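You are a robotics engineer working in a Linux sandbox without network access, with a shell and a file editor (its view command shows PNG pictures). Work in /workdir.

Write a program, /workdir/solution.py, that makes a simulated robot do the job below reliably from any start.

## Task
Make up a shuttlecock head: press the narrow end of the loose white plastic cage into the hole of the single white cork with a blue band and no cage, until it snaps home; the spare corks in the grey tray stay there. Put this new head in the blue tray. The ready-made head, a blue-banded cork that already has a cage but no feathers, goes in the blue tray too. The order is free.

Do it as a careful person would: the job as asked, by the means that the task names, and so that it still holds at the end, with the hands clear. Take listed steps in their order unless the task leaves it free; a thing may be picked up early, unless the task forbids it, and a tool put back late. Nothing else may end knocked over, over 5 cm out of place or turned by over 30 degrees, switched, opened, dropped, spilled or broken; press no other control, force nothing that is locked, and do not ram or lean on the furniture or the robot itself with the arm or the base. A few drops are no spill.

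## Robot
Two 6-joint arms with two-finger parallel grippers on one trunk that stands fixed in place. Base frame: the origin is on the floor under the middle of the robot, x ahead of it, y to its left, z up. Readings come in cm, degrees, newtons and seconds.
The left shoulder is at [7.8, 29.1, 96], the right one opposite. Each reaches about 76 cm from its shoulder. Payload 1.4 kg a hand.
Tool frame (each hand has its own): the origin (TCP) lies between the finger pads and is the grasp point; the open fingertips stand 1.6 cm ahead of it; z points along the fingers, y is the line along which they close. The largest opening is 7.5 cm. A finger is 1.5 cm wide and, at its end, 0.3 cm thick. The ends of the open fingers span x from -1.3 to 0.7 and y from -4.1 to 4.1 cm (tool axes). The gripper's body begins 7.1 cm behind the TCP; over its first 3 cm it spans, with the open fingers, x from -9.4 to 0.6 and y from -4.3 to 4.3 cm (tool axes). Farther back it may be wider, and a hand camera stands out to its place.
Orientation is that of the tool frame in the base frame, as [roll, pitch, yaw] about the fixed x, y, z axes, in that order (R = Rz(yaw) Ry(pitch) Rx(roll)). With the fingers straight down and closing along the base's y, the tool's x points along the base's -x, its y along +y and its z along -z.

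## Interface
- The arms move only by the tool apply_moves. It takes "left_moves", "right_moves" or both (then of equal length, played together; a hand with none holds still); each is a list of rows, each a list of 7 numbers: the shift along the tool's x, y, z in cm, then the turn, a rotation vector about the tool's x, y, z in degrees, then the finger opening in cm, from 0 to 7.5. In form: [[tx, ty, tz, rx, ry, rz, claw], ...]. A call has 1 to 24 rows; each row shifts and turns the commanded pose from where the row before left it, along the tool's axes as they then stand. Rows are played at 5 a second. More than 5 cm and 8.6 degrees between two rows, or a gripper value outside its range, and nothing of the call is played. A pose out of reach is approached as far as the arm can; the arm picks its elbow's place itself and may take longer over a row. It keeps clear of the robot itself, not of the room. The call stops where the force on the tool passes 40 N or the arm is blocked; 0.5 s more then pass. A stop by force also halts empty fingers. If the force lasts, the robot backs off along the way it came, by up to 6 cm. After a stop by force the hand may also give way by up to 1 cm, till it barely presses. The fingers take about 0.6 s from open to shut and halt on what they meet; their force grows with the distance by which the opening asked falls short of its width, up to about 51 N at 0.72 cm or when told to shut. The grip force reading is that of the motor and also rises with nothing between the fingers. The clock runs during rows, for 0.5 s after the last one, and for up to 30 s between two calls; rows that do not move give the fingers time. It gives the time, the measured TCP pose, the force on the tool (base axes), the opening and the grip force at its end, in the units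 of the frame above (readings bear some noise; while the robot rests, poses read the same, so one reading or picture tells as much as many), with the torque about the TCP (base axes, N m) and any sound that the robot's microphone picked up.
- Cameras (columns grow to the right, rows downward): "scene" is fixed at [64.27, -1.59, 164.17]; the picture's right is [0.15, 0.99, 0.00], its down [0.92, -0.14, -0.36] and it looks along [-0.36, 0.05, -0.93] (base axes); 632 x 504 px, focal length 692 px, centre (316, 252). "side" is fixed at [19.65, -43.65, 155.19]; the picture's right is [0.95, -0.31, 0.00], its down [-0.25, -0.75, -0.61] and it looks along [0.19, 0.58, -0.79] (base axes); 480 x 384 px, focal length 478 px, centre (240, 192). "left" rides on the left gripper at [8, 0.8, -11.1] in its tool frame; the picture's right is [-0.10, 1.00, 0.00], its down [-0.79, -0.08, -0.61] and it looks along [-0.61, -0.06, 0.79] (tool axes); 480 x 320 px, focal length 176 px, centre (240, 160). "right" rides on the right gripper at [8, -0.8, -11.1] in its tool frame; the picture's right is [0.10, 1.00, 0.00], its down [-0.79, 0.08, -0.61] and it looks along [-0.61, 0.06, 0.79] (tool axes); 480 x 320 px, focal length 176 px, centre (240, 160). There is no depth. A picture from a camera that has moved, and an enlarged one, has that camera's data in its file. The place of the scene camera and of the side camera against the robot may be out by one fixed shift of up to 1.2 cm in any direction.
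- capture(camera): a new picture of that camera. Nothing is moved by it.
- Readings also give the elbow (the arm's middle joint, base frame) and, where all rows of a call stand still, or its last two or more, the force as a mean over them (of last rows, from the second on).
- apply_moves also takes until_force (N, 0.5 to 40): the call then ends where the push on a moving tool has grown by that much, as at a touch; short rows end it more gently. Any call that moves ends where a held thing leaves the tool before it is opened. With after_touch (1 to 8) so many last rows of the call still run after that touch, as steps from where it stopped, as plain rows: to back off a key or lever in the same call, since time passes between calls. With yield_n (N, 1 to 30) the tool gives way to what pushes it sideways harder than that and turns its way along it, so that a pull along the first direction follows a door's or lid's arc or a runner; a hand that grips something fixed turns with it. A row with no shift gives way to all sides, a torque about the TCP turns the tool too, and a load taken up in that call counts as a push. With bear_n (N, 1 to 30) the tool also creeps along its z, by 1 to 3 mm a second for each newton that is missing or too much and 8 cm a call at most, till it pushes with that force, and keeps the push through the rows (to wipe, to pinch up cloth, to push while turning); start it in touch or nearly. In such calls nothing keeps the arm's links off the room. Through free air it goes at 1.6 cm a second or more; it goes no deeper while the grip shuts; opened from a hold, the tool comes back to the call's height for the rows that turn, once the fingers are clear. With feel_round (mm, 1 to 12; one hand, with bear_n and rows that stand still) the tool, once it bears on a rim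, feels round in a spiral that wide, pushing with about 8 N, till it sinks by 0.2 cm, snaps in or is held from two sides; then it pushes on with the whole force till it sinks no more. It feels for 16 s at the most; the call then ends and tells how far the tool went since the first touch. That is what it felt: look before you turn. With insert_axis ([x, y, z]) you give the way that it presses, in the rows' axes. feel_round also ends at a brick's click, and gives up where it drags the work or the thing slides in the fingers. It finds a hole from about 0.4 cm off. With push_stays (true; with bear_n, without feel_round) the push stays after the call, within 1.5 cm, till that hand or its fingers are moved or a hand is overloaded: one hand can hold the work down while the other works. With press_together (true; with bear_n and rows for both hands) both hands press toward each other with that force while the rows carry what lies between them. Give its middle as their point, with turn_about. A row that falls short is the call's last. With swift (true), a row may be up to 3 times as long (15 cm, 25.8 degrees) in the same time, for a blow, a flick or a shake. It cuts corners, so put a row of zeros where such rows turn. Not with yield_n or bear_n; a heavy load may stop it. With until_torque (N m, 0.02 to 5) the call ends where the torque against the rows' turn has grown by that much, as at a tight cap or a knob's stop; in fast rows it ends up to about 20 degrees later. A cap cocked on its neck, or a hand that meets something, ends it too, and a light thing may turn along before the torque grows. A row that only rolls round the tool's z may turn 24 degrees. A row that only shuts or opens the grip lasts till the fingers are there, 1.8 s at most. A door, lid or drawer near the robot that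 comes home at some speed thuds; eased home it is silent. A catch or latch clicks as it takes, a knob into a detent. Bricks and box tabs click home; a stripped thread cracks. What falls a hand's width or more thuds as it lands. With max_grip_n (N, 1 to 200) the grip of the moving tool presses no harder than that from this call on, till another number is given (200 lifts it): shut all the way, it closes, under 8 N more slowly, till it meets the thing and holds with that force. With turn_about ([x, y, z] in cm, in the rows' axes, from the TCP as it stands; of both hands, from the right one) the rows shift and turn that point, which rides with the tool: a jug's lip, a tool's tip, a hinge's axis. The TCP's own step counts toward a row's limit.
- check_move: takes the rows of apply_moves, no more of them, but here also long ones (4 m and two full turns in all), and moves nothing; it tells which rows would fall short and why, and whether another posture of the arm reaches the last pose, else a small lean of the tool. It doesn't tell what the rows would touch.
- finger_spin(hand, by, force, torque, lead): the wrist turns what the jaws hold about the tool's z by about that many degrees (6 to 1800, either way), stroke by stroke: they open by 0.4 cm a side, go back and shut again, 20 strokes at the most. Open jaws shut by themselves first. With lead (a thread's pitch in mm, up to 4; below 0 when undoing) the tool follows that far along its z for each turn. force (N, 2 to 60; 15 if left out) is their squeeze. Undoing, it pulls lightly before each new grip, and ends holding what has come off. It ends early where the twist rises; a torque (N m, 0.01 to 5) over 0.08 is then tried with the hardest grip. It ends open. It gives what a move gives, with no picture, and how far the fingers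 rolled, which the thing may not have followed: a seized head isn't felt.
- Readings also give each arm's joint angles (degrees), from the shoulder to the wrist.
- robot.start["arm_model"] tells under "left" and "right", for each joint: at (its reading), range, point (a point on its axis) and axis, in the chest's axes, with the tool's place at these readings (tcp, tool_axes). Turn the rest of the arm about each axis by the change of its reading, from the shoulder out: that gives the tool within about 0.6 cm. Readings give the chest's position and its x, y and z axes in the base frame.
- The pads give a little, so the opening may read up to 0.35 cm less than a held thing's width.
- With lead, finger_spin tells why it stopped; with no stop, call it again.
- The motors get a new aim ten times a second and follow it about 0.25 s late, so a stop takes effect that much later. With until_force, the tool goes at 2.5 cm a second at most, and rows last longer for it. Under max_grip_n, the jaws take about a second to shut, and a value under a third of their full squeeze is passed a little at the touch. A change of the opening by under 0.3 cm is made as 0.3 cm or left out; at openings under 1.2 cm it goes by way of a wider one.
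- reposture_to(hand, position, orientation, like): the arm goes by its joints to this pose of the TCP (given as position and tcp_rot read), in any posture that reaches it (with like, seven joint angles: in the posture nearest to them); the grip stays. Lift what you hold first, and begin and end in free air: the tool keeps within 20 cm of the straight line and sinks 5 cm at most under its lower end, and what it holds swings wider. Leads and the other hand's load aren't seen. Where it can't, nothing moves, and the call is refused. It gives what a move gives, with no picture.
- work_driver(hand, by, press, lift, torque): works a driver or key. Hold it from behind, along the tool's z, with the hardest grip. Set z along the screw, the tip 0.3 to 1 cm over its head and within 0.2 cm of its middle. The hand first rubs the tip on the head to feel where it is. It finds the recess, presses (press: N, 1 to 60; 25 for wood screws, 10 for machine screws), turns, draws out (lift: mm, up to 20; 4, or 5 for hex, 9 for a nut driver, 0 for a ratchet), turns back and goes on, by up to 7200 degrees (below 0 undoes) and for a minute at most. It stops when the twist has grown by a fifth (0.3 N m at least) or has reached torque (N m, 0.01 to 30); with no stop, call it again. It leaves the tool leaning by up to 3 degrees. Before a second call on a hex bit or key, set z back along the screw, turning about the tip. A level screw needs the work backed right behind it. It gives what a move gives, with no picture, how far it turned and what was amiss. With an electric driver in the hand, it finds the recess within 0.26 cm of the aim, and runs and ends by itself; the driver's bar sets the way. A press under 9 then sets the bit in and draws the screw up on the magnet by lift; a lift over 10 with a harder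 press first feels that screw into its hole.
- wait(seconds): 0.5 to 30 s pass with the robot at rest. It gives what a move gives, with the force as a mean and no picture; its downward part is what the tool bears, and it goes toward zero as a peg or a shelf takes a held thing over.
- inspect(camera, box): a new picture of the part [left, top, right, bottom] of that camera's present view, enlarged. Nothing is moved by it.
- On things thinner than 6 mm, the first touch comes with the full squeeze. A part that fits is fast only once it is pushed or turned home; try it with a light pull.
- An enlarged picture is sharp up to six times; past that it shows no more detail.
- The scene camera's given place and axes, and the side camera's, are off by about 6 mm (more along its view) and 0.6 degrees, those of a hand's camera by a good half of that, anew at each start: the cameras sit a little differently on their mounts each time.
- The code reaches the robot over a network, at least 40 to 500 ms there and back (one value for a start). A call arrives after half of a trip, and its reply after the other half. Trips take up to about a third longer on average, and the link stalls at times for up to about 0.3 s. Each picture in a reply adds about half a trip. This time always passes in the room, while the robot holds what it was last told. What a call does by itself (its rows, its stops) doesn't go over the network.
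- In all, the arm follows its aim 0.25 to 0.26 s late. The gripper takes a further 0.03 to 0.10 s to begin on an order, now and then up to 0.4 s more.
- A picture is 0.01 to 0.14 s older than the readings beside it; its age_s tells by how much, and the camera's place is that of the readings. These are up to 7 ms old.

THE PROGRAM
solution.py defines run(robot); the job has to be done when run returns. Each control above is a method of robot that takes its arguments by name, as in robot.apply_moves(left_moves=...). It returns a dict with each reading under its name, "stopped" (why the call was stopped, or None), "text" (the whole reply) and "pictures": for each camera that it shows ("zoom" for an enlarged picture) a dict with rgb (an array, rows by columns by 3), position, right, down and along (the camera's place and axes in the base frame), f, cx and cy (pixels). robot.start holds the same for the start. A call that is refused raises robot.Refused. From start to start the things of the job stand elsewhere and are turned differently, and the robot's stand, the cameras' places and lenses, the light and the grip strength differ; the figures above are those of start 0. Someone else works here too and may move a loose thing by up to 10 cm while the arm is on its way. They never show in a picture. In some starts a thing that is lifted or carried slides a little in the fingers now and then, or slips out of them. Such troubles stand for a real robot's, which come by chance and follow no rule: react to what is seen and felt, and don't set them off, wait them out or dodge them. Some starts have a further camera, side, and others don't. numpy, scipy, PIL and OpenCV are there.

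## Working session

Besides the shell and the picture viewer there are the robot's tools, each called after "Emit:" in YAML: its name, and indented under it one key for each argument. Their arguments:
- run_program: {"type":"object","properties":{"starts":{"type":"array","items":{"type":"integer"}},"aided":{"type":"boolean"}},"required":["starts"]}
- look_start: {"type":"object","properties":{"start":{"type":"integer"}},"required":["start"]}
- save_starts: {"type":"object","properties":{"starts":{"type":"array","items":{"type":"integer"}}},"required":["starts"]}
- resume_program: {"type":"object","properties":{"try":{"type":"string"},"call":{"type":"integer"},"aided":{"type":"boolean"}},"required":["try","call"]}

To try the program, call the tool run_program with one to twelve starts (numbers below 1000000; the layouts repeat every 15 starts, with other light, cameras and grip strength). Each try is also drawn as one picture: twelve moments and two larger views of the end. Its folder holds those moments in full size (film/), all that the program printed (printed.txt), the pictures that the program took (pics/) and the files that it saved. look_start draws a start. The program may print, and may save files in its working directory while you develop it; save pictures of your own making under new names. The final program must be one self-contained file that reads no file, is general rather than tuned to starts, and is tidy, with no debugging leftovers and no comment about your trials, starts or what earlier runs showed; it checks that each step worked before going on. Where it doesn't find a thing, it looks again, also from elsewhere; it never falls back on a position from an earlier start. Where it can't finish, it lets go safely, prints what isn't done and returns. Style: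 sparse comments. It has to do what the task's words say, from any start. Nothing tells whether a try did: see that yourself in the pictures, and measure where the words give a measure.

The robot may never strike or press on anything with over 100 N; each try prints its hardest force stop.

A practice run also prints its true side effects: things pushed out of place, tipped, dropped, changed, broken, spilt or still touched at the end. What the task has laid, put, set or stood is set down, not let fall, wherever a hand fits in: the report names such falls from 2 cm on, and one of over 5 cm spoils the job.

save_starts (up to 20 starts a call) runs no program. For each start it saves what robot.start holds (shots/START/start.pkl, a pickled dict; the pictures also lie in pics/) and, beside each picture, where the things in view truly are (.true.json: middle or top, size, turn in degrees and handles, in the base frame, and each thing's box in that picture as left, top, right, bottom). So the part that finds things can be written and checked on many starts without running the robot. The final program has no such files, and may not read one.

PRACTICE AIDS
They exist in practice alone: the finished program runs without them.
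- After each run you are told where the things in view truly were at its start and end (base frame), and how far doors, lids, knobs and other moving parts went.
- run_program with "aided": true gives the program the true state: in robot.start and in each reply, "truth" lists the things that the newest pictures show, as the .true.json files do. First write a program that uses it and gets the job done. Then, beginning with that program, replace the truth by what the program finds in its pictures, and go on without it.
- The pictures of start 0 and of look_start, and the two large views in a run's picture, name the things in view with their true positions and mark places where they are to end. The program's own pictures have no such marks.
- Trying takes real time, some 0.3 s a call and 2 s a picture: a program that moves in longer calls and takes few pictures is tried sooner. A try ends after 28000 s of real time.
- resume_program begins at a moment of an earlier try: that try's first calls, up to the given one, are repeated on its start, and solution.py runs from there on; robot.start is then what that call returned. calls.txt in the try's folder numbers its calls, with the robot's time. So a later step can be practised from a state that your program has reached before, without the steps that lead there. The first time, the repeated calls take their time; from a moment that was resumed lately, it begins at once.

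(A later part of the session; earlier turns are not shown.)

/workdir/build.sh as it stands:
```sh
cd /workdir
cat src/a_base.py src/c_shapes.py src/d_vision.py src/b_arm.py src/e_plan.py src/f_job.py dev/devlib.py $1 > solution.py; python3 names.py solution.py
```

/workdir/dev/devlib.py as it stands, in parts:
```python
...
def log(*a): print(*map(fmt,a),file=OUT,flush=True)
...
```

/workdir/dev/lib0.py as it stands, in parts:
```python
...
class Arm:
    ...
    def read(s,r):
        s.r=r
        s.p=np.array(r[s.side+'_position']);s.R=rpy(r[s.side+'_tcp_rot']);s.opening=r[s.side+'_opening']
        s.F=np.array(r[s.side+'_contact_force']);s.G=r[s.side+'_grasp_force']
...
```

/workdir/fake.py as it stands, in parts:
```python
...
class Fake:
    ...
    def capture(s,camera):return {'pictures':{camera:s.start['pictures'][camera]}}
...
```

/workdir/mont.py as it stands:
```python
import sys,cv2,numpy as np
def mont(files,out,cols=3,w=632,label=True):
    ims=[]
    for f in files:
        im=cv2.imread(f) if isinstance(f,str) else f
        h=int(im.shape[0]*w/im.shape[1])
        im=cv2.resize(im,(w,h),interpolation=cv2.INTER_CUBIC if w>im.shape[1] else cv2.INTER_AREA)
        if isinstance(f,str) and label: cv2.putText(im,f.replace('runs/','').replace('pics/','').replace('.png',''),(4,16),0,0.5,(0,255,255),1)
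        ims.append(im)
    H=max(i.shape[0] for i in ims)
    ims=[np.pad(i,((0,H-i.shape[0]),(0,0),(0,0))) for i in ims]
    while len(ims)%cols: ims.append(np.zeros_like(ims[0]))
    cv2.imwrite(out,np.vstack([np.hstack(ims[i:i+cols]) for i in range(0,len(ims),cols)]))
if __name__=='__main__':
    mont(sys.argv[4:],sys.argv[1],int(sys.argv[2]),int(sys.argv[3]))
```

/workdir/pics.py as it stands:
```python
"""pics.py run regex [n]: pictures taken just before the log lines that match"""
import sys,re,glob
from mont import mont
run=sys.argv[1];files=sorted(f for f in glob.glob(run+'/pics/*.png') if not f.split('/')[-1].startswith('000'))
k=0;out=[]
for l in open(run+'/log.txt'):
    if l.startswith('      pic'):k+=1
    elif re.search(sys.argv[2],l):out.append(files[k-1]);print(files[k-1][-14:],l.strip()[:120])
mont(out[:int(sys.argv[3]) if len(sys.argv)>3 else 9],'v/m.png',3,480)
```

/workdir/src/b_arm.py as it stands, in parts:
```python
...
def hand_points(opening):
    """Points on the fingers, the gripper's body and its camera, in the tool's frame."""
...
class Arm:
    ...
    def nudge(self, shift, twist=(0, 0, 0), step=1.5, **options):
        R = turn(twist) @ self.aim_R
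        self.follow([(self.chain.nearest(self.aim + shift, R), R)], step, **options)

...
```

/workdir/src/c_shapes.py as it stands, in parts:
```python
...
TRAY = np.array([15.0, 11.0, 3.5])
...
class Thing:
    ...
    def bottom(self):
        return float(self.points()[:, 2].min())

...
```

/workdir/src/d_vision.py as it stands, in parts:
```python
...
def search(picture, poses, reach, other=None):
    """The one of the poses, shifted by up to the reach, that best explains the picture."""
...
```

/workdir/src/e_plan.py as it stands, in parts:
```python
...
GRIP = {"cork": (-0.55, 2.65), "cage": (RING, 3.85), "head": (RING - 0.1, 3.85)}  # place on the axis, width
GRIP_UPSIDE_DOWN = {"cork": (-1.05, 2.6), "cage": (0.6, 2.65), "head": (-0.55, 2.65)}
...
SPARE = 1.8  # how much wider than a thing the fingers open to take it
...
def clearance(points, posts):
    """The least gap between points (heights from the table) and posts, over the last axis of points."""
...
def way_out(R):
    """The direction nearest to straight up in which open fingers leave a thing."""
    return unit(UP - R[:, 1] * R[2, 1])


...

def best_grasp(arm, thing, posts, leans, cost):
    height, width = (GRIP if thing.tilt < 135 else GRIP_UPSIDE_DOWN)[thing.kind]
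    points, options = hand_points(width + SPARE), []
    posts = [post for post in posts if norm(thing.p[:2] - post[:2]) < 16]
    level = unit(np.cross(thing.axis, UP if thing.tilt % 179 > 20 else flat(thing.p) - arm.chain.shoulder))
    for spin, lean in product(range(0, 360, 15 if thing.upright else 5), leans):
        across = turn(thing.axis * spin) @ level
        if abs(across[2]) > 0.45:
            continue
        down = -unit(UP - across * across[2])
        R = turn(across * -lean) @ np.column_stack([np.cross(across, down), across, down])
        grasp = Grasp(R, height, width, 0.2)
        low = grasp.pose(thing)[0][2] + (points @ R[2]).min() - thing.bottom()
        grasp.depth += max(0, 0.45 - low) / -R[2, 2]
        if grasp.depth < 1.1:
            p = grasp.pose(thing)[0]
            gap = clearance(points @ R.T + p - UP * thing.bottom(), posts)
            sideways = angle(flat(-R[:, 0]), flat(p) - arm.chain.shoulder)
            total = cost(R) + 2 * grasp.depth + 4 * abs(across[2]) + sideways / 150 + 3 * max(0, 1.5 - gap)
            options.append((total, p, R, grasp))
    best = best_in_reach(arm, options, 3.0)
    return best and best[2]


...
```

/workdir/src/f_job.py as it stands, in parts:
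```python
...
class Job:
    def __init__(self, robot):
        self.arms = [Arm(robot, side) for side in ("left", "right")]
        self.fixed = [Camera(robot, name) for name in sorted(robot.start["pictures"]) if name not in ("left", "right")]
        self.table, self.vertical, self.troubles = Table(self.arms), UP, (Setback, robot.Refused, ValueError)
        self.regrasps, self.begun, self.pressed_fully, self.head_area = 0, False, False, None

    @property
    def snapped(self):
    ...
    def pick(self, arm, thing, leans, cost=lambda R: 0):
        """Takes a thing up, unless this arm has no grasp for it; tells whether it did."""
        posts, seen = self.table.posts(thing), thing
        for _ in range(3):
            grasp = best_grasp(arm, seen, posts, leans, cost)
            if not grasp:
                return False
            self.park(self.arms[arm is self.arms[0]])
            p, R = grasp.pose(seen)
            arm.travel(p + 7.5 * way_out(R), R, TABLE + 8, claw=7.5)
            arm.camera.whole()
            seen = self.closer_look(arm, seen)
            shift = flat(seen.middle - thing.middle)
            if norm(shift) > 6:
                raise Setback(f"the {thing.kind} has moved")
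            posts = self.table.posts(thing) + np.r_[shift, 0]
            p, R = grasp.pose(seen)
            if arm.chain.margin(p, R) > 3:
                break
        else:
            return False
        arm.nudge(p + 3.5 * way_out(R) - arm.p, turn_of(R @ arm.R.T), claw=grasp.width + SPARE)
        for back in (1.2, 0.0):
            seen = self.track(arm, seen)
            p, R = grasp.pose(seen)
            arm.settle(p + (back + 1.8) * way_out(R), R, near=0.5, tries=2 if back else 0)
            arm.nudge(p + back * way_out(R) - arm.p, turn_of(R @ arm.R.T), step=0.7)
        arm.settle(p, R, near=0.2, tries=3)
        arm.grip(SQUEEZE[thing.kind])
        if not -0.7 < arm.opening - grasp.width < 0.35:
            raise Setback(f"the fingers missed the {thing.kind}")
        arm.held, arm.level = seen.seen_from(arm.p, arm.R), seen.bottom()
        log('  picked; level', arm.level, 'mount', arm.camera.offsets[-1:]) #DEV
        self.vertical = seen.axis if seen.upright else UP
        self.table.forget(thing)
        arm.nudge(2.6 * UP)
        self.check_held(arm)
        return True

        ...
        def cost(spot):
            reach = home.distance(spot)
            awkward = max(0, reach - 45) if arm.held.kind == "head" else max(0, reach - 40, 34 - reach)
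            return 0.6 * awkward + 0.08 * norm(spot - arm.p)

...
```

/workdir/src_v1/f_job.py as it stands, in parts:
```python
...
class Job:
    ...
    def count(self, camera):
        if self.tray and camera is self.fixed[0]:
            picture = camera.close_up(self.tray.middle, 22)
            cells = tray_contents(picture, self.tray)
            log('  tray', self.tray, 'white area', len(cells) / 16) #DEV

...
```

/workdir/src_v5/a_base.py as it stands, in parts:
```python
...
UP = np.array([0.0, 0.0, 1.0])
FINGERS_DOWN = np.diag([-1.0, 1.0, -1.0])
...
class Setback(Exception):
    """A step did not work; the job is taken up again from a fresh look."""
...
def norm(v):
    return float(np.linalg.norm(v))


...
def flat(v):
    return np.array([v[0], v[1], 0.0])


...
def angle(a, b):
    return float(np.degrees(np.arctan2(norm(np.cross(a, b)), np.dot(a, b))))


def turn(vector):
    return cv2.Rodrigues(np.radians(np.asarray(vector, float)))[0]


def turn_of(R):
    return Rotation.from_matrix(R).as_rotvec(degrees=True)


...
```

View /workdir/runs/030_start4003/film.png

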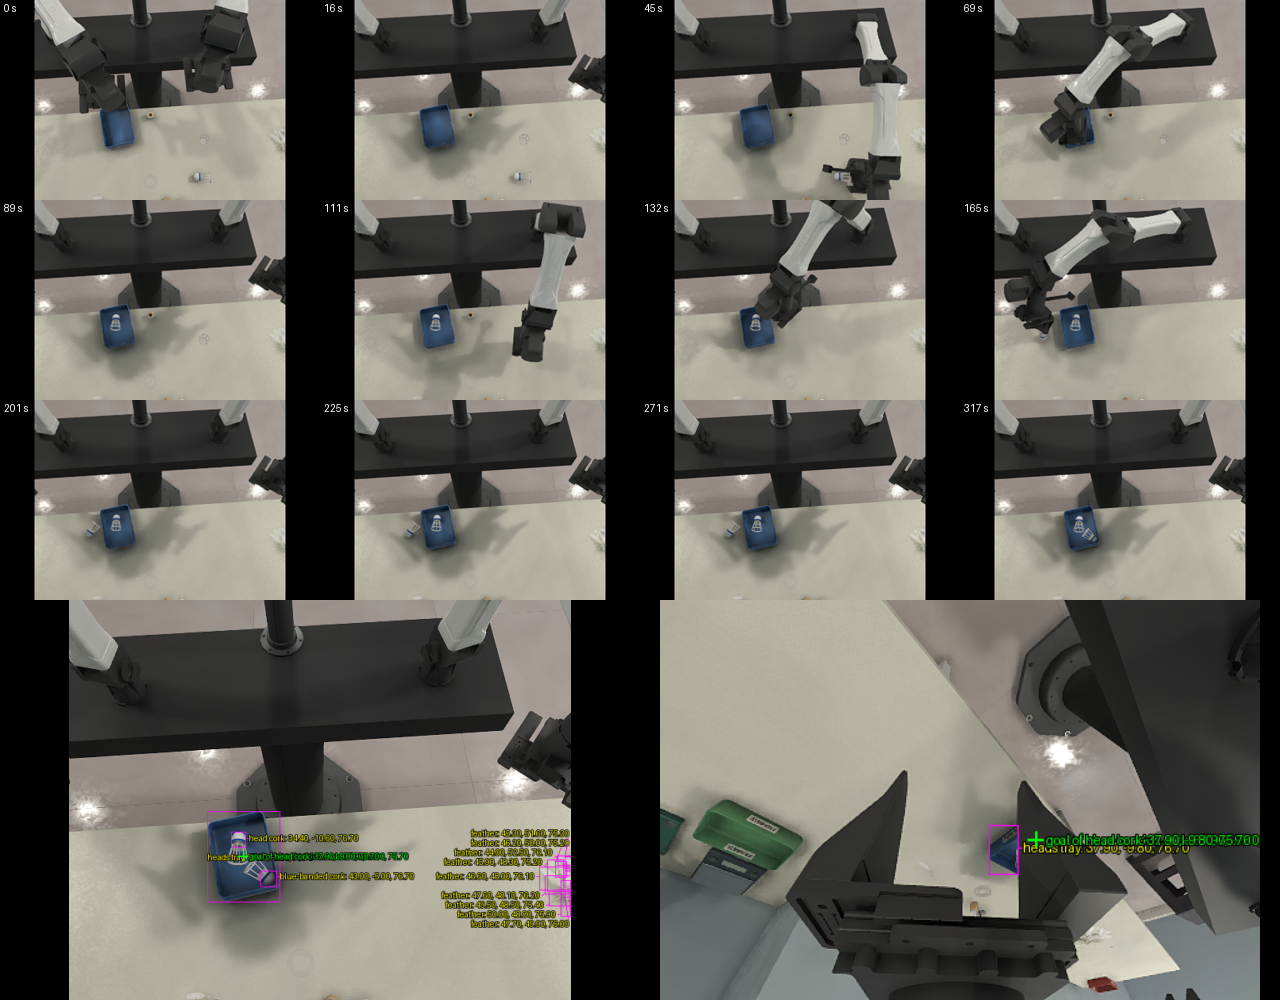

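```bash
cd /workdir && cat > t26.py <<'E'
import re,sys,glob,numpy as np
np.set_printoptions(precision=2,suppress=True,linewidth=200)
rows=[];hand=[]
for f in sorted(sum((glob.glob(f'runs/{g}/log.txt') for g in sys.argv[1:]),[])):
    lags=[];on=False;plan=None
    for l in open(f):
        if l.startswith('  closer'):lags=[];on=True
        m=re.match(r'    \[.*?\] . p\[(.*?)\] lag\[(.*?)\]',l)
        if m and on:lags.append(float(m[2].split()[2]))
        if l.startswith('  picked'):rows.append((max(lags),f[5:-8],lags));on=False
        if l.startswith('  tray plan'):
            m=re.search(r'float64\((.*?)\)',l);plan=float(m[1]) if m else None;seen=False
        if l.startswith('  tray by hand'):seen=True
        if l.startswith('  touched') and plan!=0 and 'seen' in dir():
            hand.append((f[5:-8],plan,seen,float(l.split()[-1])));plan=0
rows.sort(reverse=True)
print(len(rows),np.percentile([r[0] for r in rows],[50,90,97,100]))
for r in rows[:8]:print(r)
print('handovers',[(a[4:],b and round(b,2)) for a,b,c,d in hand if not c])
print('tight',sorted((round(b,2),d,a[4:]) for a,b,c,d in hand if c and b<1.2))
E
python3 t26.py '02[3-9]_*' '030_*'; grep -E '^  (seat|lift off|in line|pushed|held)|SETBACK' runs/030_start4007/log.txt | cut -c1-140 | sed -n 3,60p
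```

```text
248 [0.6  0.82 0.92 0.98]
(0.98, '029_start74567', [0.98, -0.14, -0.59, -0.21, 0.53, 0.4, 0.43])
(0.96, '030_start4002', [0.96, 0.59, 0.74, 0.61, 0.52, 0.28, -0.05, -0.13])
(0.94, '025_start2007', [0.81, 0.88, 0.94, 0.89, 0.8])
(0.93, '029_start41234', [0.57, 0.55, 0.88, 0.93, 0.44])
(0.93, '025_start2013', [0.83, 0.89, 0.93, 0.84, 0.44])
(0.93, '025_start2007', [0.89, 0.77, 0.93, 0.92, 0.88])
(0.92, '030_start4008', [0.92, 0.51, 0.5, -0.02, -0.4, -0.74, -1.0, -0.25])
(0.92, '025_start2007', [0.57, 0.52, 0.72, 0.92, 0.46, 0.26, 0.03, 0.17])
handovers [('start1005', 0.69), ('start1009', 0.9), ('start1011', None), ('start1011', None), ('start1013', None), ('start1014', 0.84), ('start1019', None), ('start1019', 0.93), ('start2013', 1.33), ('start2016', None), ('start2007', 0.79), ('start2033', -0.27), ('start2054', 0.63), ('start13', 0.87), ('start41234', None), ('start63456', None), ('start63456', None), ('start74567', 0.99), ('start3008', 0.27), ('start3008', 0.37), ('start41234', None), ('start41234', 0.88), ('start4001', 0.91), ('start4002', 0.8), ('start4003', 0.92), ('start4006', -0.29), ('start4006', 0.98), ('start4007', 0.62), ('start4009', 0.38), ('start4010', 0.7), ('start4010', 0.36), ('start4011', None), ('start4011', None)]
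tight [(-0.33, 0.56, 'start63456'), (-0.33, 0.78, 'start2007'), (-0.3, 0.55, 'start4007'), (-0.22, 0.45, 'start2044'), (-0.22, 0.91, 'start4001'), (-0.19, 0.63, 'start1011'), (-0.04, -0.17, 'start4009'), (0.04, 0.55, 'start13'), (0.08, -0.22, 'start2013'), (0.09, 0.05, 'start4002'), (0.24, 0.44, 'start4006'), (0.27, 0.47, 'start4003'), (0.28, 0.86, 'start4011'), (0.31, 0.39, 'start4010'), (0.35, 0.41, 'start2007'), (0.4, 0.5, 'start2027'), (0.44, 0.42, 'start2021'), (0.63, 0.49, 'start2023'), (0.68, 0.5, 'start2016'), (0.72, -1.45, 'start1009'), (0.72, 0.24, 'start2033'), (0.77, 0.55, 'start2054'), (0.78, 1.05, 'start41234'), (0.81, 0.18, 'start1019'), (1.01, 0.5, 'start3013'), (1.02, 0.18, 'start4008'), (1.02, 0.49, 'start1007'), (1.03, 0.49, 'start2021'), (1.07, -0.36, 'start4004'), (1.07, 0.52, 'start4001'), (1.07, 0.8, 'start41234'), (1.08, 0.61, 'start1017'), (1.09, 0.64, 'start12'), (1.1, 0.58, 'start13'), (1.1, 0.71, 'start3008'), (1.11, 0.31, 'start2023'), (1.12, -0.05, 'start2021'), (1.12, 0.06, 'start11'), (1.12, 0.24, 'start4009'), (1.12, 0.34, 'start13'), (1.13, -0.24, 'start1014'), (1.13, 0.43, 'start3008'), (1.13, 0.49, 'start2023'), (1.15, 0.86, 'start4005'), (1.16, 0.89, 'start11'), (1.16, 1.02, 'start1005'), (1.17, -0.14, 'start2027'), (1.17, 0.4, 'start1012'), (1.17, 0.47, 'start223'), (1.17, 0.54, 'start1005'), (1.17, 0.9, 'start115'), (1.19, 0.53, 'start2007'), (1.19, 0.69, 'start2013'), (1.2, 0.68, 'start74567')]
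  held <cage [ 0.02 -0.02  1.76] t166 y179 m0.86> grip at [-0.37 -0.01  0.16] 1 spin 9.68 o 3.84
  seat depth -0.23 force 0.6 aside [-0.02 -0.05 -0.  ] top -0.07
  seat depth -0.20 force 1.2 aside [ 0.1  -0.06  0.  ] top -0.07
  seat depth -0.20 force 2.0 aside [ 0.18 -0.18 -0.  ] top -0.07
  seat depth -0.18 force 2.6 aside [ 0.2  -0.13  0.  ] top -0.07
  seat depth -0.18 force 3.4 aside [ 0.24 -0.2   0.  ] top -0.18
  seat depth -0.18 force 3.4 aside [ 0.15 -0.24 -0.  ] top -0.18
  seat depth -0.18 force 3.4 aside [ 0.2 -0.2 -0. ] top -0.18
  seat depth -0.17 force 3.4 aside [ 0.1  -0.08  0.  ] top -0.18
  seat depth -0.15 force 3.4 aside [-0.02  0.14  0.  ] top -0.18
  seat depth 0.00 force 2.8 aside [-0.33  0.37  0.  ] top -0.18
  seat depth 0.30 force 2.5 aside [-0.43  0.41  0.  ] top -0.18
  seat depth 0.32 force 3.2 aside [-0.41  0.38 -0.  ] top -0.18
  seat depth 0.32 force 3.9 aside [ 0.01 -0.02 -0.  ] top -0.18
  in line <cage [ 0.15 -0.05  1.38] t167 y175 m0.84> cork <cork [ 0.25 -0.2  -1.14] t2 y-151 m0.78> tilt 1.30
  lift off <head [ 0.3  -0.02  2.13] t169 y-180 m-0.17> False
SETBACK the cage has moved in the hand
  held <cage [ 0.17 -0.06  1.35] t166 y174 m0.83> grip at [-0.21 -0.01 -0.26] 13 spin 9.79 o 3.82
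  held <cage [-0.04 -0.01  1.66] t168 y-178 m0.88> grip at [-0.38 -0.02  0.04] 1 spin 11.08 o 3.82
  seat depth -0.41 force 1.1 aside [ 0.01 -0.07 -0.  ] top -0.07
  seat depth -0.39 force 1.7 aside [ 0.18 -0.16 -0.  ] top -0.07
  seat depth -0.23 force 1.8 aside [ 0.13 -0.11  0.  ] top -0.07
  seat depth -0.20 force 2.5 aside [ 0.15 -0.1   0.  ] top -0.07
  seat depth -0.18 force 3.1 aside [ 0.21 -0.24 -0.  ] top -0.18
  seat depth -0.16 force 3.8 aside [ 0.21 -0.2  -0.  ] top -0.18
  seat depth -0.15 force 3.9 aside [ 0.07 -0.12 -0.  ] top -0.18
  seat depth -0.16 force 3.9 aside [ 0.08 -0.05  0.  ] top -0.18
  seat depth -0.17 force 4.0 aside [-0.03  0.02 -0.  ] top -0.18
  seat depth -0.17 force 4.0 aside [-0.02  0.03  0.  ] top -0.18
  seat depth -0.14 force 3.9 aside [0.02 0.1  0.  ] top -0.18
  seat depth 0.06 force 3.1 aside [-0.14  0.19  0.  ] top -0.18
  seat depth 0.23 force 3.3 aside [-0.3  0.2 -0. ] top -0.18
  seat depth 0.25 force 4.0 aside [-0.28  0.21 -0.  ] top -0.18
  seat depth 0.23 force 4.0 aside [-0.19  0.23  0.  ] top -0.18
  in line <cage [ 0.1  -0.03  1.45] t167 y177 m0.84> cork <cork [ 0.19 -0.18 -0.95] t2 y156 m0.77> tilt 1.74
  pushed 10 snap False
  in line <cage [ 0.11 -0.03  1.44] t167 y177 m0.83> cork <cork [ 0.2  -0.17 -0.97] t2 y171 m0.77> tilt 1.58
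  pushed 14 snap False
  in line <cage [ 0.11 -0.02  1.44] t167 y177 m0.84> cork <cork [ 0.2  -0.19 -1.02] t1 y175 m0.76> tilt 1.47
  pushed 17 snap False
  in line <cage [ 0.07 -0.01  1.38] t168 y178 m0.84> cork <cork [ 0.23 -0.2  -1.03] t2 y-180 m0.76> tilt 0.90
  pushed 20 snap False
  in line <cage [-0.19  0.09  1.22] t172 y-160 m0.84> cork <cork [ 0.14 -0.11 -0.95] t2 y-160 m0.77> tilt 5.04
  pushed 23 snap False
  in line <cage [-0.11 -0.11  0.98] t173 y152 m0.85> cork <cork [ 0.13 -0.08 -0.91] t1 y-148 m0.75> tilt 5.58
  pushed 26 snap True
  lift off <head [ 0.18 -0.47  1.58] t165 y138 m0.81> True
  held <head [ 0.14 -0.49  1.68] t165 y137 m0.86> grip at [-0.34 -0.05 -0.68] 1 spin 18.88 o 3.63
  held <head [ 0.16 -0.49  1.62] t165 y136 m0.92> grip at [-0.31 -0.03 -0.74] 1 spin 19.04 o 3.63
  held <head [-2.67  0.04  0.54] t97 y-1 m0.89> grip at [-0.24  0.01  0.23] 1 spin 0.33 o 3.74
```

```bash
cd /workdir && python3 - <<'E'
def sub(f,a,b):
    s=open(f).read();assert s.count(a)==1,(f,a,s.count(a));open(f,'w').write(s.replace(a,b))
f='src/e_plan.py'
sub(f,'''def best_grasp(arm, thing, posts, leans, cost):
    height, width = (GRIP if thing.tilt < 135 else GRIP_UPSIDE_DOWN)[thing.kind]
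    points, options = hand_points(width + SPARE), []
    posts = [post for post in posts if norm(thing.p[:2] - post[:2]) < 16]
''','''def grips(thing):
    """Where on its axis a thing may be taken, how wide it is there, and the cost of that."""
    usual = (*(GRIP if thing.tilt < 135 else GRIP_UPSIDE_DOWN)[thing.kind], 0.0)
    return [usual, (*GRIP["cork"], 2.0)] if thing.kind == "head" and 45 < thing.tilt < 135 else [usual]


def best_grasp(arm, thing, posts, leans, cost):
    posts, options = [post for post in posts if norm(thing.p[:2] - post[:2]) < 16], []
''')
sub(f,'''    for spin, lean in product(range(0, 360, 15 if thing.upright else 5), leans):
        across = turn(thing.axis * spin) @ level
''','''    for (height, width, extra), spin, lean in product(grips(thing), range(0, 360, 15 if thing.upright else 5), leans):
        points, across = hand_points(width + SPARE), turn(thing.axis * spin) @ level
''')
sub(f,"total = cost(R) + 2 * grasp.depth","total = cost(R) + extra + 2 * grasp.depth")
f='src/f_job.py'
sub(f,'''        self.regrasps, self.begun, self.pressed_fully, self.head_area = 0, False, False, None
''','''        self.regrasps, self.begun, self.pressed_fully, self.head_area = 0, False, False, None
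        self.bumps = []  # posts where the fingers have met something
''')
sub(f,'''        posts, seen = self.table.posts(thing), thing
        for _ in range(3):
            grasp = best_grasp(arm, seen, posts, leans, cost)
''','''        posts, seen, shift = np.vstack([self.table.posts(thing), *self.bumps]), thing, np.zeros(3)
        for _ in range(3):
            grasp = best_grasp(arm, seen, posts + np.r_[shift, 0], leans, cost)
            log('  grasp', grasp and (grasp.height, round(grasp.depth, 2), turn_of(grasp.R @ FINGERS_DOWN))) #DEV
''')
sub(f,'''            posts = self.table.posts(thing) + np.r_[shift, 0]
''','')
sub(f,'''            arm.nudge(p + back * way_out(R) - arm.p, turn_of(R @ arm.R.T), step=0.7)
''','''            arm.nudge(p + back * way_out(R) - arm.p, turn_of(R @ arm.R.T), step=0.7)
            if (arm.p - arm.aim) @ way_out(R) > 1.4:
                tips = [arm.p - shift + arm.R @ [0, side * arm.opening / 2, 1.6] for side in (-1, 1)]
                self.bumps += [(x, y, 0.5, TRAY[2]) for x, y, _ in tips]
                raise Setback(f"the fingers met something on their way to the {thing.kind}")
''')
E
cat > dev/tight.py <<'E'
_grips=grips
def grips(thing):
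    g=_grips(thing)
    return g if len(g)==1 else [g[0],(*g[1][:2],7.0)]
E
bash build.sh dev/tight.py; sed -n '/def pick/,/return True/p' src/f_job.py
```

```text
undefined: []
    def pick(self, arm, thing, leans, cost=lambda R: 0):
        """Takes a thing up, unless this arm has no grasp for it; tells whether it did."""
        posts, seen, shift = np.vstack([self.table.posts(thing), *self.bumps]), thing, np.zeros(3)
        for _ in range(3):
            grasp = best_grasp(arm, seen, posts + np.r_[shift, 0], leans, cost)
            log('  grasp', grasp and (grasp.height, round(grasp.depth, 2), turn_of(grasp.R @ FINGERS_DOWN))) #DEV
            if not grasp:
                return False
            self.park(self.arms[arm is self.arms[0]])
            p, R = grasp.pose(seen)
            arm.travel(p + 7.5 * way_out(R), R, TABLE + 8, claw=7.5)
            arm.camera.whole()
            seen = self.closer_look(arm, seen)
            shift = flat(seen.middle - thing.middle)
            if norm(shift) > 6:
                raise Setback(f"the {thing.kind} has moved")
            p, R = grasp.pose(seen)
            if arm.chain.margin(p, R) > 3:
                break
        else:
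            return False
        arm.nudge(p + 3.5 * way_out(R) - arm.p, turn_of(R @ arm.R.T), claw=grasp.width + SPARE)
        for back in (1.2, 0.0):
            seen = self.track(arm, seen)
            p, R = grasp.pose(seen)
            arm.settle(p + (back + 1.8) * way_out(R), R, near=0.5, tries=2 if back else 0)
            arm.nudge(p + back * way_out(R) - arm.p, turn_of(R @ arm.R.T), step=0.7)
            if (arm.p - arm.aim) @ way_out(R) > 1.4:
                tips = [arm.p - shift + arm.R @ [0, side * arm.opening / 2, 1.6] for side in (-1, 1)]
                self.bumps += [(x, y, 0.5, TRAY[2]) for x, y, _ in tips]
                raise Setback(f"the fingers met something on their way to the {thing.kind}")
        arm.settle(p, R, near=0.2, tries=3)
        arm.grip(SQUEEZE[thing.kind])
        if not -0.7 < arm.opening - grasp.width < 0.35:
            raise Setback(f"the fingers missed the {thing.kind}")
        arm.held, arm.level = seen.seen_from(arm.p, arm.R), seen.bottom()
        log('  picked; level', arm.level, 'mount', arm.camera.offsets[-1:]) #DEV
        self.vertical = seen.axis if seen.upright else UP
        self.table.forget(thing)
        arm.nudge(2.6 * UP)
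        self.check_held(arm)
        return True
```

Emit:
run_program:
  starts: [4003]

```text
start 4003: the program ran to its end; ended at 218 s after 181 calls; force stops 0; side effects: none; picture: runs/031_start4003/film.png
truly, at the start (base frame, cm): blue-banded cork middle [33.8, 1.3, 76.1], turned 96.0 degrees; heads tray middle [37.2, -11.3, 76.7], turned 9.0 degrees; head cork middle [57.3, 16.1, 76.3], turned 84.0 degrees; stalk frame middle [45.0, 20.0, 77.0], turned -90.0 degrees; clear tape roll middle [57.7, -0.1, 75.7], turned -90.0 degrees; stalk frame middle [57.6, 18.7, 76.6], turned 84.0 degrees; feather middle [61.9, -17.0, 75.2], turned -98.0 degrees; feather middle [46.6, 48.0, 76.1], turned -140.0 degrees; bare cork middle [64.4, 4.6, 76.3], turned -90.0 degrees; feather middle [47.6, 48.1, 76.2], turned -145.0 degrees; feather middle [45.9, 48.3, 75.2], turned -170.0 degrees; feather middle [46.2, 50.0, 75.2], turned -172.0 degrees; feather middle [44.0, 52.5, 76.1], turned -122.0 degrees; feather middle [50.0, 48.8, 75.9], turned 173.0 degrees; feather middle [47.7, 49.9, 76.0], turned 165.0 degrees; feather middle [45.3, 51.6, 75.3], turned -170.0 degrees
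truly, at the end (base frame, cm): blue-banded cork middle [42.0, -5.8, 76.7], turned 151.0 degrees; heads tray middle [37.1, -10.4, 76.7], turned 10.0 degrees; head cork middle [34.1, -11.6, 76.7], turned -5.0 degrees; feather middle [46.6, 48.0, 76.1], turned -140.0 degrees; feather middle [44.0, 52.5, 76.1], turned -122.0 degrees; feather middle [45.9, 48.3, 75.2], turned -170.0 degrees; feather middle [47.6, 48.1, 76.2], turned -145.0 degrees; feather middle [46.2, 50.0, 75.2], turned -172.0 degrees; feather middle [45.3, 51.6, 75.3], turned -170.0 degrees; feather middle [46.9, 51.4, 76.8], turned 175.0 degrees; feather middle [47.7, 49.9, 76.0], turned 165.0 degrees; feather middle [44.4, 54.6, 75.2], turned -174.0 degrees; feather middle [49.3, 51.5, 76.9], turned -175.0 degrees; feather middle [50.0, 48.8, 75.9], turned 173.0 degrees; feather middle [45.6, 55.0, 76.2], turned 153.0 degrees; feather middle [49.5, 48.5, 75.4], turned 108.0 degrees
Both heads lie in the blue tray.
END in tray 2 area 31.875 snapped True t 215.8 cpu 52
```

```bash
cd /workdir && awk '/lift off/{f=1} f{print}' runs/031_start4003/log.txt | grep -v '  pic$' | grep -v candidate | cut -c1-170 | sed -n '1,48p'
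```

```text
  lift off <head [0.23 0.09 2.56] t170 y-163 m0.87> True
  tray plan (array([39.68, -8.93, 80.63]), array([   4.92,  -25.07, -101.77]), np.float64(0.7945984342215056))
    [145.1] l p[32.99  0.53 85.35] lag[-0.15  0.28 -0.87] Fz-3.1 o3.82  
    [148.3] l p[ 36.8  -24.22  85.8 ] lag[0.12 0.29 0.33] Fz-0.8 o3.82  
  held <head [0.25 0.1  2.5 ] t170 y-163 m0.94> grip at [-0.14 -0.02  0.09] 1 spin 9.97 o 3.82
    [150.5] l p[ 36.91 -24.58  81.63] lag[0.34 0.11 0.75] Fz1.2 o3.82  
    [151.3] l p[ 36.91 -24.62  81.38] lag[0.34 0.07 0.75] Fz2.0 o3.82  
    [152.1] l p[ 37.   -24.68  81.29] lag[ 0.43 -0.01  0.91] Fz0.5 o3.82  
    [152.9] l p[ 37.04 -24.83  81.22] lag[ 0.52 -0.21  1.08] Fz2.3 o3.82  
    [153.8] l p[ 37.03 -24.81  81.25] lag[ 0.58 -0.32  1.35] Fz2.2 o3.82  
  touched True above nominal 1.44
    [154.8] l p[ 37.01 -24.81  81.26] lag[ 0.56 -0.33  0.77] Fz0.8 o3.82  
    [156.0] l p[ 36.9  -24.5   81.11] lag[ 0.45 -0.02  0.62] Fz0.5 o4.32  
    [157.2] l p[ 36.91 -24.5   81.12] lag[ 0.46 -0.02  0.63] Fz1.3 o6.6  
    [159.2] l p[ 35.23 -25.04  86.37] lag[0.2  0.12 0.1 ] Fz0.3 o6.6  
    [164.7] l p[44.72 30.12 93.61] lag[ 0.11 -0.05 -0.37] Fz1.1 o7.49  
    [167.1] l p[30.74 41.62 96.82] lag[ 0.26  0.23 -0.18] Fz-0.1 o7.49  
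  scan scene
SURVEY <head [ 37.53 -21.84  76.55] t81 y146 m0.96> <tray [ 36.89 -11.69  77.  ] t0 y8 m0.95> area 17.25
  grasp (3.15, np.float64(0.2), array([  0.  ,   0.  , -34.12]))
    [174.7] r p[ 35.5  -20.45  85.21] lag[ 0.14 -0.08  0.59] Fz1.6 o7.49  
  closer <head [ 37.63 -21.21  76.81] t83 y144 m0.95>
    [176.8] r p[ 35.65 -19.63  80.7 ] lag[ 0.26 -0.08  0.49] Fz2.0 o5.59  
  track <head [ 37.54 -21.21  76.72] t83 y144 m0.93> shift [-0.09  0.   -0.09]
    [178.1] r p[ 35.35 -19.7   80.14] lag[ 0.08 -0.14  0.28] Fz1.5 o5.59  
    [179.3] r p[ 35.33 -19.7   78.52] lag[-0.01 -0.2   0.37] Fz1.0 o5.59  
  track <head [ 37.58 -21.23  76.71] t83 y143 m0.92> shift [ 0.03 -0.02 -0.02]
    [180.7] r p[ 35.66 -19.6   77.28] lag[ 0.24 -0.12  0.44] Fz2.7 o5.59  
    [181.5] r p[ 35.53 -19.58  77.16] lag[ 0.25 -0.06  0.38] Fz1.1 o5.59  
    [184.3] r p[ 35.53 -19.54  77.13] lag[ 0.25 -0.02  0.35] Fz1.8 o3.79  
  picked; level 75.12 mount [array([ 0.27, -0.29,  0.17])]
    [185.3] r p[ 34.9 -19.7  78.9] lag[-0.38 -0.18 -0.48] Fz-1.5 o3.79  
  held <head [-2.55 -0.06  0.45] t98 y2 m0.91> grip at [-0.12  0.03  0.12] 1 spin 16.35 o 3.79
  tray plan (array([ 39.21, -11.34,  77.45]), array([ 5.24, -9.07, 59.84]), np.float64(0.01760826156483375))
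    [191.3] r p[ 34.83 -19.75  82.31] lag[-0.45 -0.23 -0.4 ] Fz-2.2 o3.79  
    [195.3] r p[ 38.89 -11.73  82.93] lag[-0.32 -0.39  0.18] Fz0.5 o3.79  
  tray by hand <tray [36.71 -9.73 76.46] t5 y6 m0.93> shift [-0.16  1.78 -0.65]
    [196.8] r p[38.76 -9.61 81.57] lag[-0.27 -0.24  0.27] Fz0.9 o3.79  
  tray by hand <tray [36.55 -9.85 76.54] t4 y5 m0.93> shift [-0.11 -0.25  0.08]
    [198.6] r p[39.4  -9.17 78.87] lag[0.26 0.11 0.77] Fz3.6 o3.79  
    [199.5] r p[39.46 -9.19 78.72] lag[0.32 0.1  0.87] Fz2.9 o3.79  
    [200.3] r p[39.4  -9.15 78.47] lag[0.29 0.13 0.86] Fz3.1 o3.79  
    [201.1] r p[39.41 -9.12 78.27] lag[0.31 0.17 0.91] Fz3.2 o3.79  
    [201.9] r p[39.16 -9.33 77.5 ] lag[ 0.06 -0.02  0.38] Fz2.2 o3.79  
    [202.8] r p[39.15 -9.3  77.49] lag[-0.06 -0.07  0.63] Fz2.4 o3.79  
    [203.6] r p[39.2  -9.29 77.47] lag[-0.12 -0.13  0.87] Fz3.9 o3.79  
    [204.4] r p[39.19 -9.3  77.42] lag[-0.23 -0.2   1.08] Fz6.0 o3.79  
    [205.2] r p[39.29 -9.26 77.41] lag[-0.22 -0.22  1.32] Fz7.7 o3.79  
```

```bash
cd /workdir && grep -n -E '17[5-9]\.[0-9]' runs/030_start4003/calls.txt | cut -c1-120 | head; head -3 runs/030_start4003/calls.txt | cut -c1-150; ls runs/030_start4003/pics | head -5; cat > dev/resume.py <<'E'
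_run=run;_init=Job.__init__
def _init2(self,robot):
    _init(self,robot);self.arms[0].heard_snap=True
Job.__init__=_init2
def run(robot):
    print(sorted(robot.start))
    pics={}
    for n in ('scene','side','left','right'):
        try: pics[n]=robot.capture(camera=n)['pictures'][n]
        except robot.Refused: pass
    robot.start['pictures']=pics
    _run(robot)
E
bash build.sh "dev/tight.py dev/resume.py"
```

```text
150:150 175.6 s apply_moves
151:151 177.8 s apply_moves
152:152 177.9 s capture
153:153 178.4 s inspect
154:154 178.9 s inspect
155:155 179.7 s inspect
1 4.2 s apply_moves
2 5.0 s reposture_to
3 9.5 s apply_moves
000_left.json
000_left.png
000_right.json
000_right.png
000_scene.json
undefined: []
```

Emit:
resume_program:
  try: "030_start4003"
  call: 151

```text
start 4003: the program ran to its end; ended at 259 s after 60 calls; force stops 0; side effects: none; picture: runs/032_start4003/film.png
truly, at the start (base frame, cm): blue-banded cork middle [33.8, 1.3, 76.1], turned 96.0 degrees; heads tray middle [37.2, -11.3, 76.7], turned 9.0 degrees; head cork middle [57.3, 16.1, 76.3], turned 84.0 degrees; stalk frame middle [45.0, 20.0, 77.0], turned -90.0 degrees; clear tape roll middle [57.7, -0.1, 75.7], turned -90.0 degrees; stalk frame middle [57.6, 18.7, 76.6], turned 84.0 degrees; feather middle [61.9, -17.0, 75.2], turned -98.0 degrees; feather middle [46.6, 48.0, 76.1], turned -140.0 degrees; bare cork middle [64.4, 4.6, 76.3], turned -90.0 degrees; feather middle [47.6, 48.1, 76.2], turned -145.0 degrees; feather middle [45.9, 48.3, 75.2], turned -170.0 degrees; feather middle [46.2, 50.0, 75.2], turned -172.0 degrees; feather middle [44.0, 52.5, 76.1], turned -122.0 degrees; feather middle [50.0, 48.8, 75.9], turned 173.0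 degrees; feather middle [47.7, 49.9, 76.0], turned 165.0 degrees; feather middle [45.3, 51.6, 75.3], turned -170.0 degrees
truly, at the end (base frame, cm): blue-banded cork middle [39.2, -22.1, 76.3], turned 113.0 degrees; heads tray middle [36.9, -11.3, 76.7], turned 8.0 degrees; head cork middle [33.3, -11.8, 76.7], turned -50.0 degrees; feather middle [46.6, 48.0, 76.1], turned -140.0 degrees; feather middle [44.0, 52.5, 76.1], turned -122.0 degrees; feather middle [45.9, 48.3, 75.2], turned -170.0 degrees; feather middle [47.6, 48.1, 76.2], turned -145.0 degrees; feather middle [46.2, 50.0, 75.2], turned -172.0 degrees; feather middle [45.3, 51.6, 75.3], turned -170.0 degrees; feather middle [46.9, 51.4, 76.8], turned 175.0 degrees; feather middle [44.7, 52.7, 75.3], turned -168.0 degrees; feather middle [47.7, 49.9, 76.0], turned 165.0 degrees; feather middle [47.3, 50.5, 76.2], turned 126.0 degrees; feather middle [46.9, 53.2, 76.7], turned 157.0 degrees; feather middle [44.4, 54.6, 75.2], turned -174.0 degrees; feather middle [49.3, 51.5, 76.9], turned -175.0 degrees
['arm_model', 'chest axes', 'chest position', "left joints allow a turn about the tool's z of", 'left_contact_force', 'left_elbow', 'left_grasp_force', 'left_joint angles', 'left_moment', 'left_opening', 'left_position', 'left_tcp_rot', 'pictures', 'right_contact_force', 'right_elbow', 'right_grasp_force', 'right_joint angles', 'right_moment', 'right_opening', 'right_position', 'right_tcp_rot', 'stopped', 'text', 'time']
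Looking again, as the fingers met something on their way to the head.
Looking again, as the fingers met something on their way to the head.
Looking again, as the fingers met something on their way to the head.
Looking again, as the fingers met something on their way to the head.
Not done: 1 of the 2 heads were last seen in the blue tray.
END in tray 1 area 17.0 snapped True t 259.0 cpu 13
```

```bash
cd /workdir && grep -v '  pic$' runs/032_start4003/log.txt | grep -v candidate | cut -c1-170 | sed -n '1,62p'; python3 pics.py runs/032_start4003 'closer|track' 6
```

```text
    [179.2] l p[30.77 41.53 96.75] lag[-0.01  0.   -0.04] Fz-0.4 o7.49  
    [180.1] r p[ 30.55 -41.33  96.86] lag[-0.01  0.03 -0.01] Fz0.2 o7.49  
  scan scene
SURVEY <head [ 37.6  -21.21  76.56] t81 y139 m0.92> <tray [ 36.89 -11.69  77.  ] t0 y8 m0.95> area 17.12
  grasp (3.15, np.float64(0.2), array([  0.  ,   0.  , -40.74]))
    [188.2] r p[ 35.8  -19.62  84.95] lag[ 0.19 -0.12  0.3 ] Fz0.4 o7.49  
  closer <head [ 37.72 -20.54  76.83] t82 y137 m0.94>
    [190.4] r p[ 35.71 -18.67  80.9 ] lag[ 0.07 -0.06  0.38] Fz2.2 o5.59  
  track <head [ 37.66 -20.57  76.77] t82 y136 m0.89> shift [-0.06 -0.03 -0.06]
    [192.0] r p[ 35.79 -18.62  80.44] lag[0.11 0.03 0.36] Fz0.8 o5.59  
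    [193.2] r p[ 35.91 -18.63  79.95] lag[0.26 0.16 1.8 ] Fz11.1 o5.57  
SETBACK the fingers met something on their way to the head
    [194.6] r p[ 35.33 -18.83  84.48] lag[-0.31 -0.03 -0.52] Fz-3.5 o5.59  
    [200.0] r p[ 30.49 -41.19  96.51] lag[ 0.01  0.24 -0.49] Fz-2.1 o7.49  
  scan scene
SURVEY <head [ 37.6  -21.21  76.56] t81 y139 m0.93> <tray [ 36.84 -11.69  77.  ] t0 y8 m0.95> area 17.00
  grasp (3.15, np.float64(0.2), array([  0.  ,   0.  , -40.76]))
    [207.6] r p[ 35.75 -19.54  85.1 ] lag[ 0.14 -0.04  0.45] Fz1.0 o7.49  
  closer <head [ 37.71 -20.58  76.81] t82 y137 m0.94>
    [209.9] r p[ 36.03 -18.77  80.95] lag[ 0.33 -0.03  0.52] Fz2.4 o5.59  
  track <head [ 37.65 -20.52  76.71] t82 y137 m0.90> shift [-0.06  0.07 -0.1 ]
    [211.5] r p[ 35.96 -18.66  80.47] lag[0.43 0.03 0.51] Fz0.8 o5.59  
    [212.7] r p[ 35.96 -18.65  79.94] lag[0.64 0.08 2.  ] Fz13.4 o5.57  
SETBACK the fingers met something on their way to the head
    [214.4] r p[ 35.18 -18.65  84.62] lag[-0.14  0.08 -0.38] Fz-1.1 o5.59  
    [219.8] r p[ 30.46 -41.25  96.67] lag[-0.02  0.18 -0.33] Fz-2.9 o7.49  
  scan scene
SURVEY <head [ 37.6  -21.21  76.56] t81 y139 m0.93> <tray [ 36.77 -11.68  77.  ] t0 y8 m0.95> area 17.19
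  grasp (3.15, np.float64(0.2), array([  0. ,   0. , -40.8]))
    [227.5] r p[ 35.95 -19.55  85.15] lag[ 0.34 -0.05  0.5 ] Fz1.7 o7.49  
  closer <head [ 37.71 -20.54  76.84] t82 y137 m0.94>
    [229.8] r p[ 35.85 -18.74  80.85] lag[ 0.34 -0.07  0.53] Fz1.4 o5.59  
  track <head [ 37.64 -20.57  76.75] t82 y137 m0.90> shift [-0.08 -0.03 -0.09]
    [231.1] r p[ 35.6  -18.72  80.36] lag[ 0.14 -0.06  0.45] Fz0.9 o5.59  
    [232.3] r p[ 35.75 -18.67  80.01] lag[0.16 0.02 1.96] Fz11.8 o5.57  
SETBACK the fingers met something on their way to the head
    [233.7] r p[ 35.68 -18.58  84.81] lag[ 0.05  0.08 -0.19] Fz-1.1 o5.59  
    [239.1] r p[ 30.35 -41.14  96.94] lag[-0.13  0.29 -0.06] Fz-2.3 o7.49  
  scan scene
SURVEY <head [ 37.6  -21.21  76.56] t81 y139 m0.94> <tray [ 36.73 -11.67  77.  ] t0 y8 m0.95> area 17.00
  grasp (3.15, np.float64(0.2), array([  0.  ,   0.  , -40.75]))
    [247.4] r p[ 35.85 -19.58  85.23] lag[ 0.24 -0.08  0.58] Fz1.6 o7.49  
  closer <head [ 37.69 -20.56  76.82] t82 y137 m0.94>
    [249.6] r p[ 35.94 -18.55  80.98] lag[0.33 0.07 0.73] Fz2.8 o5.59  
  track <head [ 37.64 -20.56  76.75] t82 y137 m0.90> shift [-0.06  0.   -0.07]
    [250.9] r p[ 35.86 -18.66  80.41] lag[0.38 0.08 0.68] Fz2.6 o5.59  
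    [252.1] r p[ 35.85 -18.63  79.95] lag[0.49 0.19 2.14] Fz11.4 o5.57  
SETBACK the fingers met something on their way to the head
    [253.5] r p[ 35.26 -18.79  84.97] lag[-0.08  0.05 -0.03] Fz-1.8 o5.59  
    [259.0] r p[ 30.51 -41.16  97.04] lag[0.03 0.27 0.04] Fz-1.4 o7.49  
s/187_zoom.png closer <head [ 37.72 -20.54  76.83] t82 y137 m0.94>
s/188_zoom.png track <head [ 37.66 -20.57  76.77] t82 y136 m0.89> shift [-0.06 -0.03 -0.06]
s/201_zoom.png closer <head [ 37.71 -20.58  76.81] t82 y137 m0.94>
s/202_zoom.png track <head [ 37.65 -20.52  76.71] t82 y137 m0.90> shift [-0.06  0.07 -0.1 ]
s/215_zoom.png closer <head [ 37.71 -20.54  76.84] t82 y137 m0.94>
s/216_zoom.png track <head [ 37.64 -20.57  76.75] t82 y137 m0.90> shift [-0.08 -0.03 -0.09]
s/230_zoom.png closer <head [ 37.69 -20.56  76.82] t82 y137 m0.94>
s/231_zoom.png track <head [ 37.64 -20.56  76.75] t82 y137 m0.90> shift [-0.06  0.   -0.07]
```

View /workdir/v/m.png

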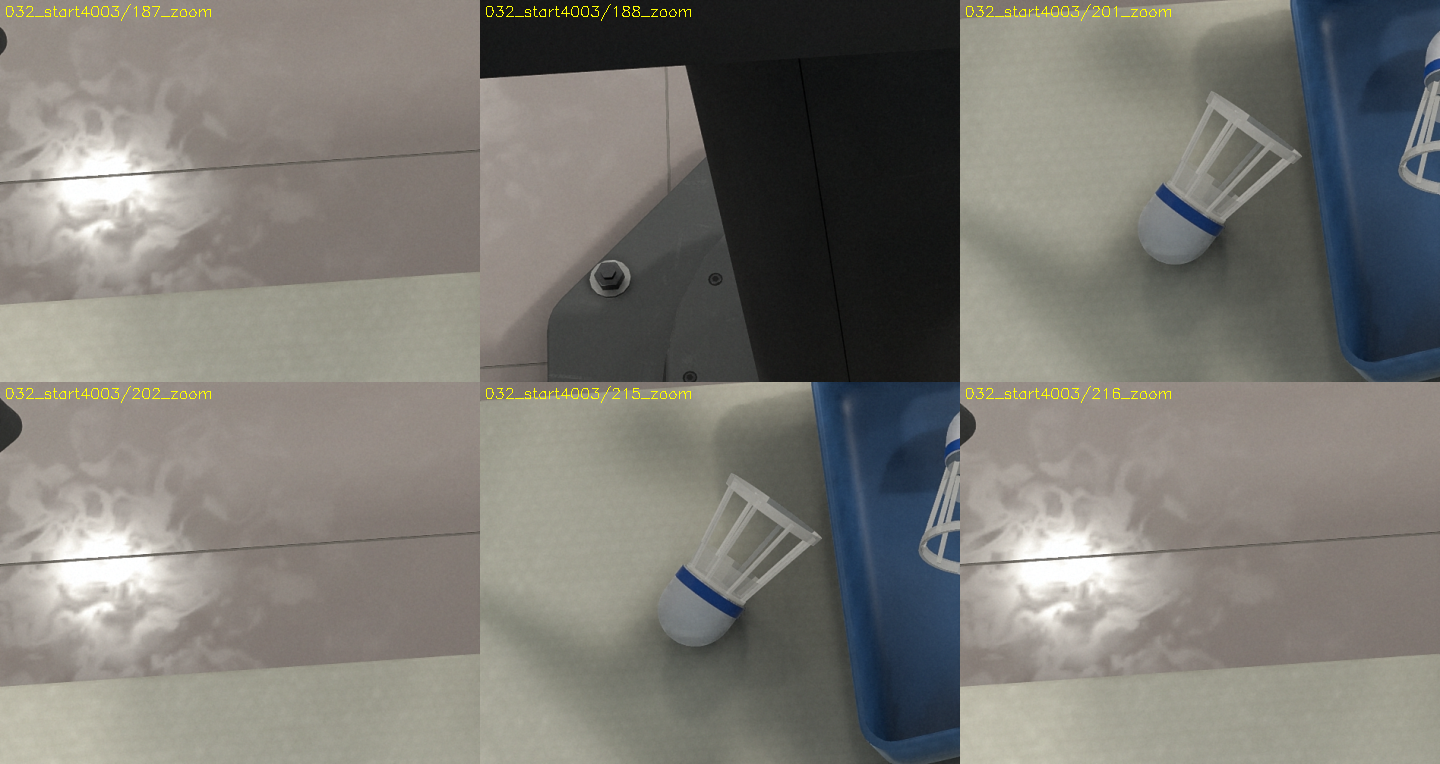

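```bash
cd /workdir && python3 - <<'E'
def sub(f,a,b):
    s=open(f).read();assert s.count(a)==1,(f,a,s.count(a));open(f,'w').write(s.replace(a,b))
f='src/e_plan.py'
sub(f,'''            gap = clearance(points @ R.T + p - UP * thing.bottom(), posts)
            sideways = angle(flat(-R[:, 0]), flat(p) - arm.chain.shoulder)
            total = cost(R) + extra + 2 * grasp.depth + 4 * abs(across[2]) + sideways / 150 + 3 * max(0, 1.5 - gap)
''','''            hand = points @ R.T + p - UP * thing.bottom()
            gaps = [float(clearance(hand, [post])) for post in posts]
            crowding = 3 * (1.5 - min(gaps + [1.5])) + sum(gap < 0 for gap in gaps)
            sideways = angle(flat(-R[:, 0]), flat(p) - arm.chain.shoulder)
            total = cost(R) + extra + 2 * grasp.depth + 4 * abs(across[2]) + sideways / 150 + crowding
''')
E
sed -i 's/7\.0)/8.5)/' dev/tight.py; sed -i '/print(sorted/d' dev/resume.py; bash build.sh "dev/tight.py dev/resume.py"
```

```text
undefined: []
```

Emit:
resume_program:
  try: "030_start4003"
  call: 151

```text
start 4003: the program ran to its end; ended at 250 s after 60 calls; force stops 0; side effects: none; picture: runs/033_start4003/film.png
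truly, at the start (base frame, cm): blue-banded cork middle [33.8, 1.3, 76.1], turned 96.0 degrees; heads tray middle [37.2, -11.3, 76.7], turned 9.0 degrees; head cork middle [57.3, 16.1, 76.3], turned 84.0 degrees; stalk frame middle [45.0, 20.0, 77.0], turned -90.0 degrees; clear tape roll middle [57.7, -0.1, 75.7], turned -90.0 degrees; stalk frame middle [57.6, 18.7, 76.6], turned 84.0 degrees; feather middle [61.9, -17.0, 75.2], turned -98.0 degrees; feather middle [46.6, 48.0, 76.1], turned -140.0 degrees; bare cork middle [64.4, 4.6, 76.3], turned -90.0 degrees; feather middle [47.6, 48.1, 76.2], turned -145.0 degrees; feather middle [45.9, 48.3, 75.2], turned -170.0 degrees; feather middle [46.2, 50.0, 75.2], turned -172.0 degrees; feather middle [44.0, 52.5, 76.1], turned -122.0 degrees; feather middle [50.0, 48.8, 75.9], turned 173.0 degrees; feather middle [47.7, 49.9, 76.0], turned 165.0 degrees; feather middle [45.3, 51.6, 75.3], turned -170.0 degrees
truly, at the end (base frame, cm): blue-banded cork middle [43.6, -9.6, 76.7], turned 82.0 degrees; heads tray middle [37.9, -10.9, 76.7], turned 9.0 degrees; head cork middle [34.2, -11.7, 76.7], turned -2.0 degrees; feather middle [46.6, 48.0, 76.1], turned -140.0 degrees; feather middle [44.0, 52.5, 76.1], turned -122.0 degrees; feather middle [45.9, 48.3, 75.2], turned -170.0 degrees; feather middle [47.6, 48.1, 76.2], turned -145.0 degrees; feather middle [46.2, 50.0, 75.2], turned -172.0 degrees; feather middle [45.3, 51.6, 75.3], turned -170.0 degrees; feather middle [46.9, 51.4, 76.8], turned 175.0 degrees; feather middle [44.7, 52.7, 75.3], turned -168.0 degrees; feather middle [47.7, 49.9, 76.0], turned 165.0 degrees; feather middle [47.3, 50.5, 76.2], turned 126.0 degrees; feather middle [46.9, 53.2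, 76.7], turned 157.0 degrees; feather middle [44.4, 54.6, 75.2], turned -174.0 degrees; feather middle [49.3, 51.5, 76.9], turned -175.0 degrees
Looking again, as the fingers met something on their way to the head.
Both heads lie in the blue tray.
END in tray 2 area 32.0625 snapped True t 249.6 cpu 14
```

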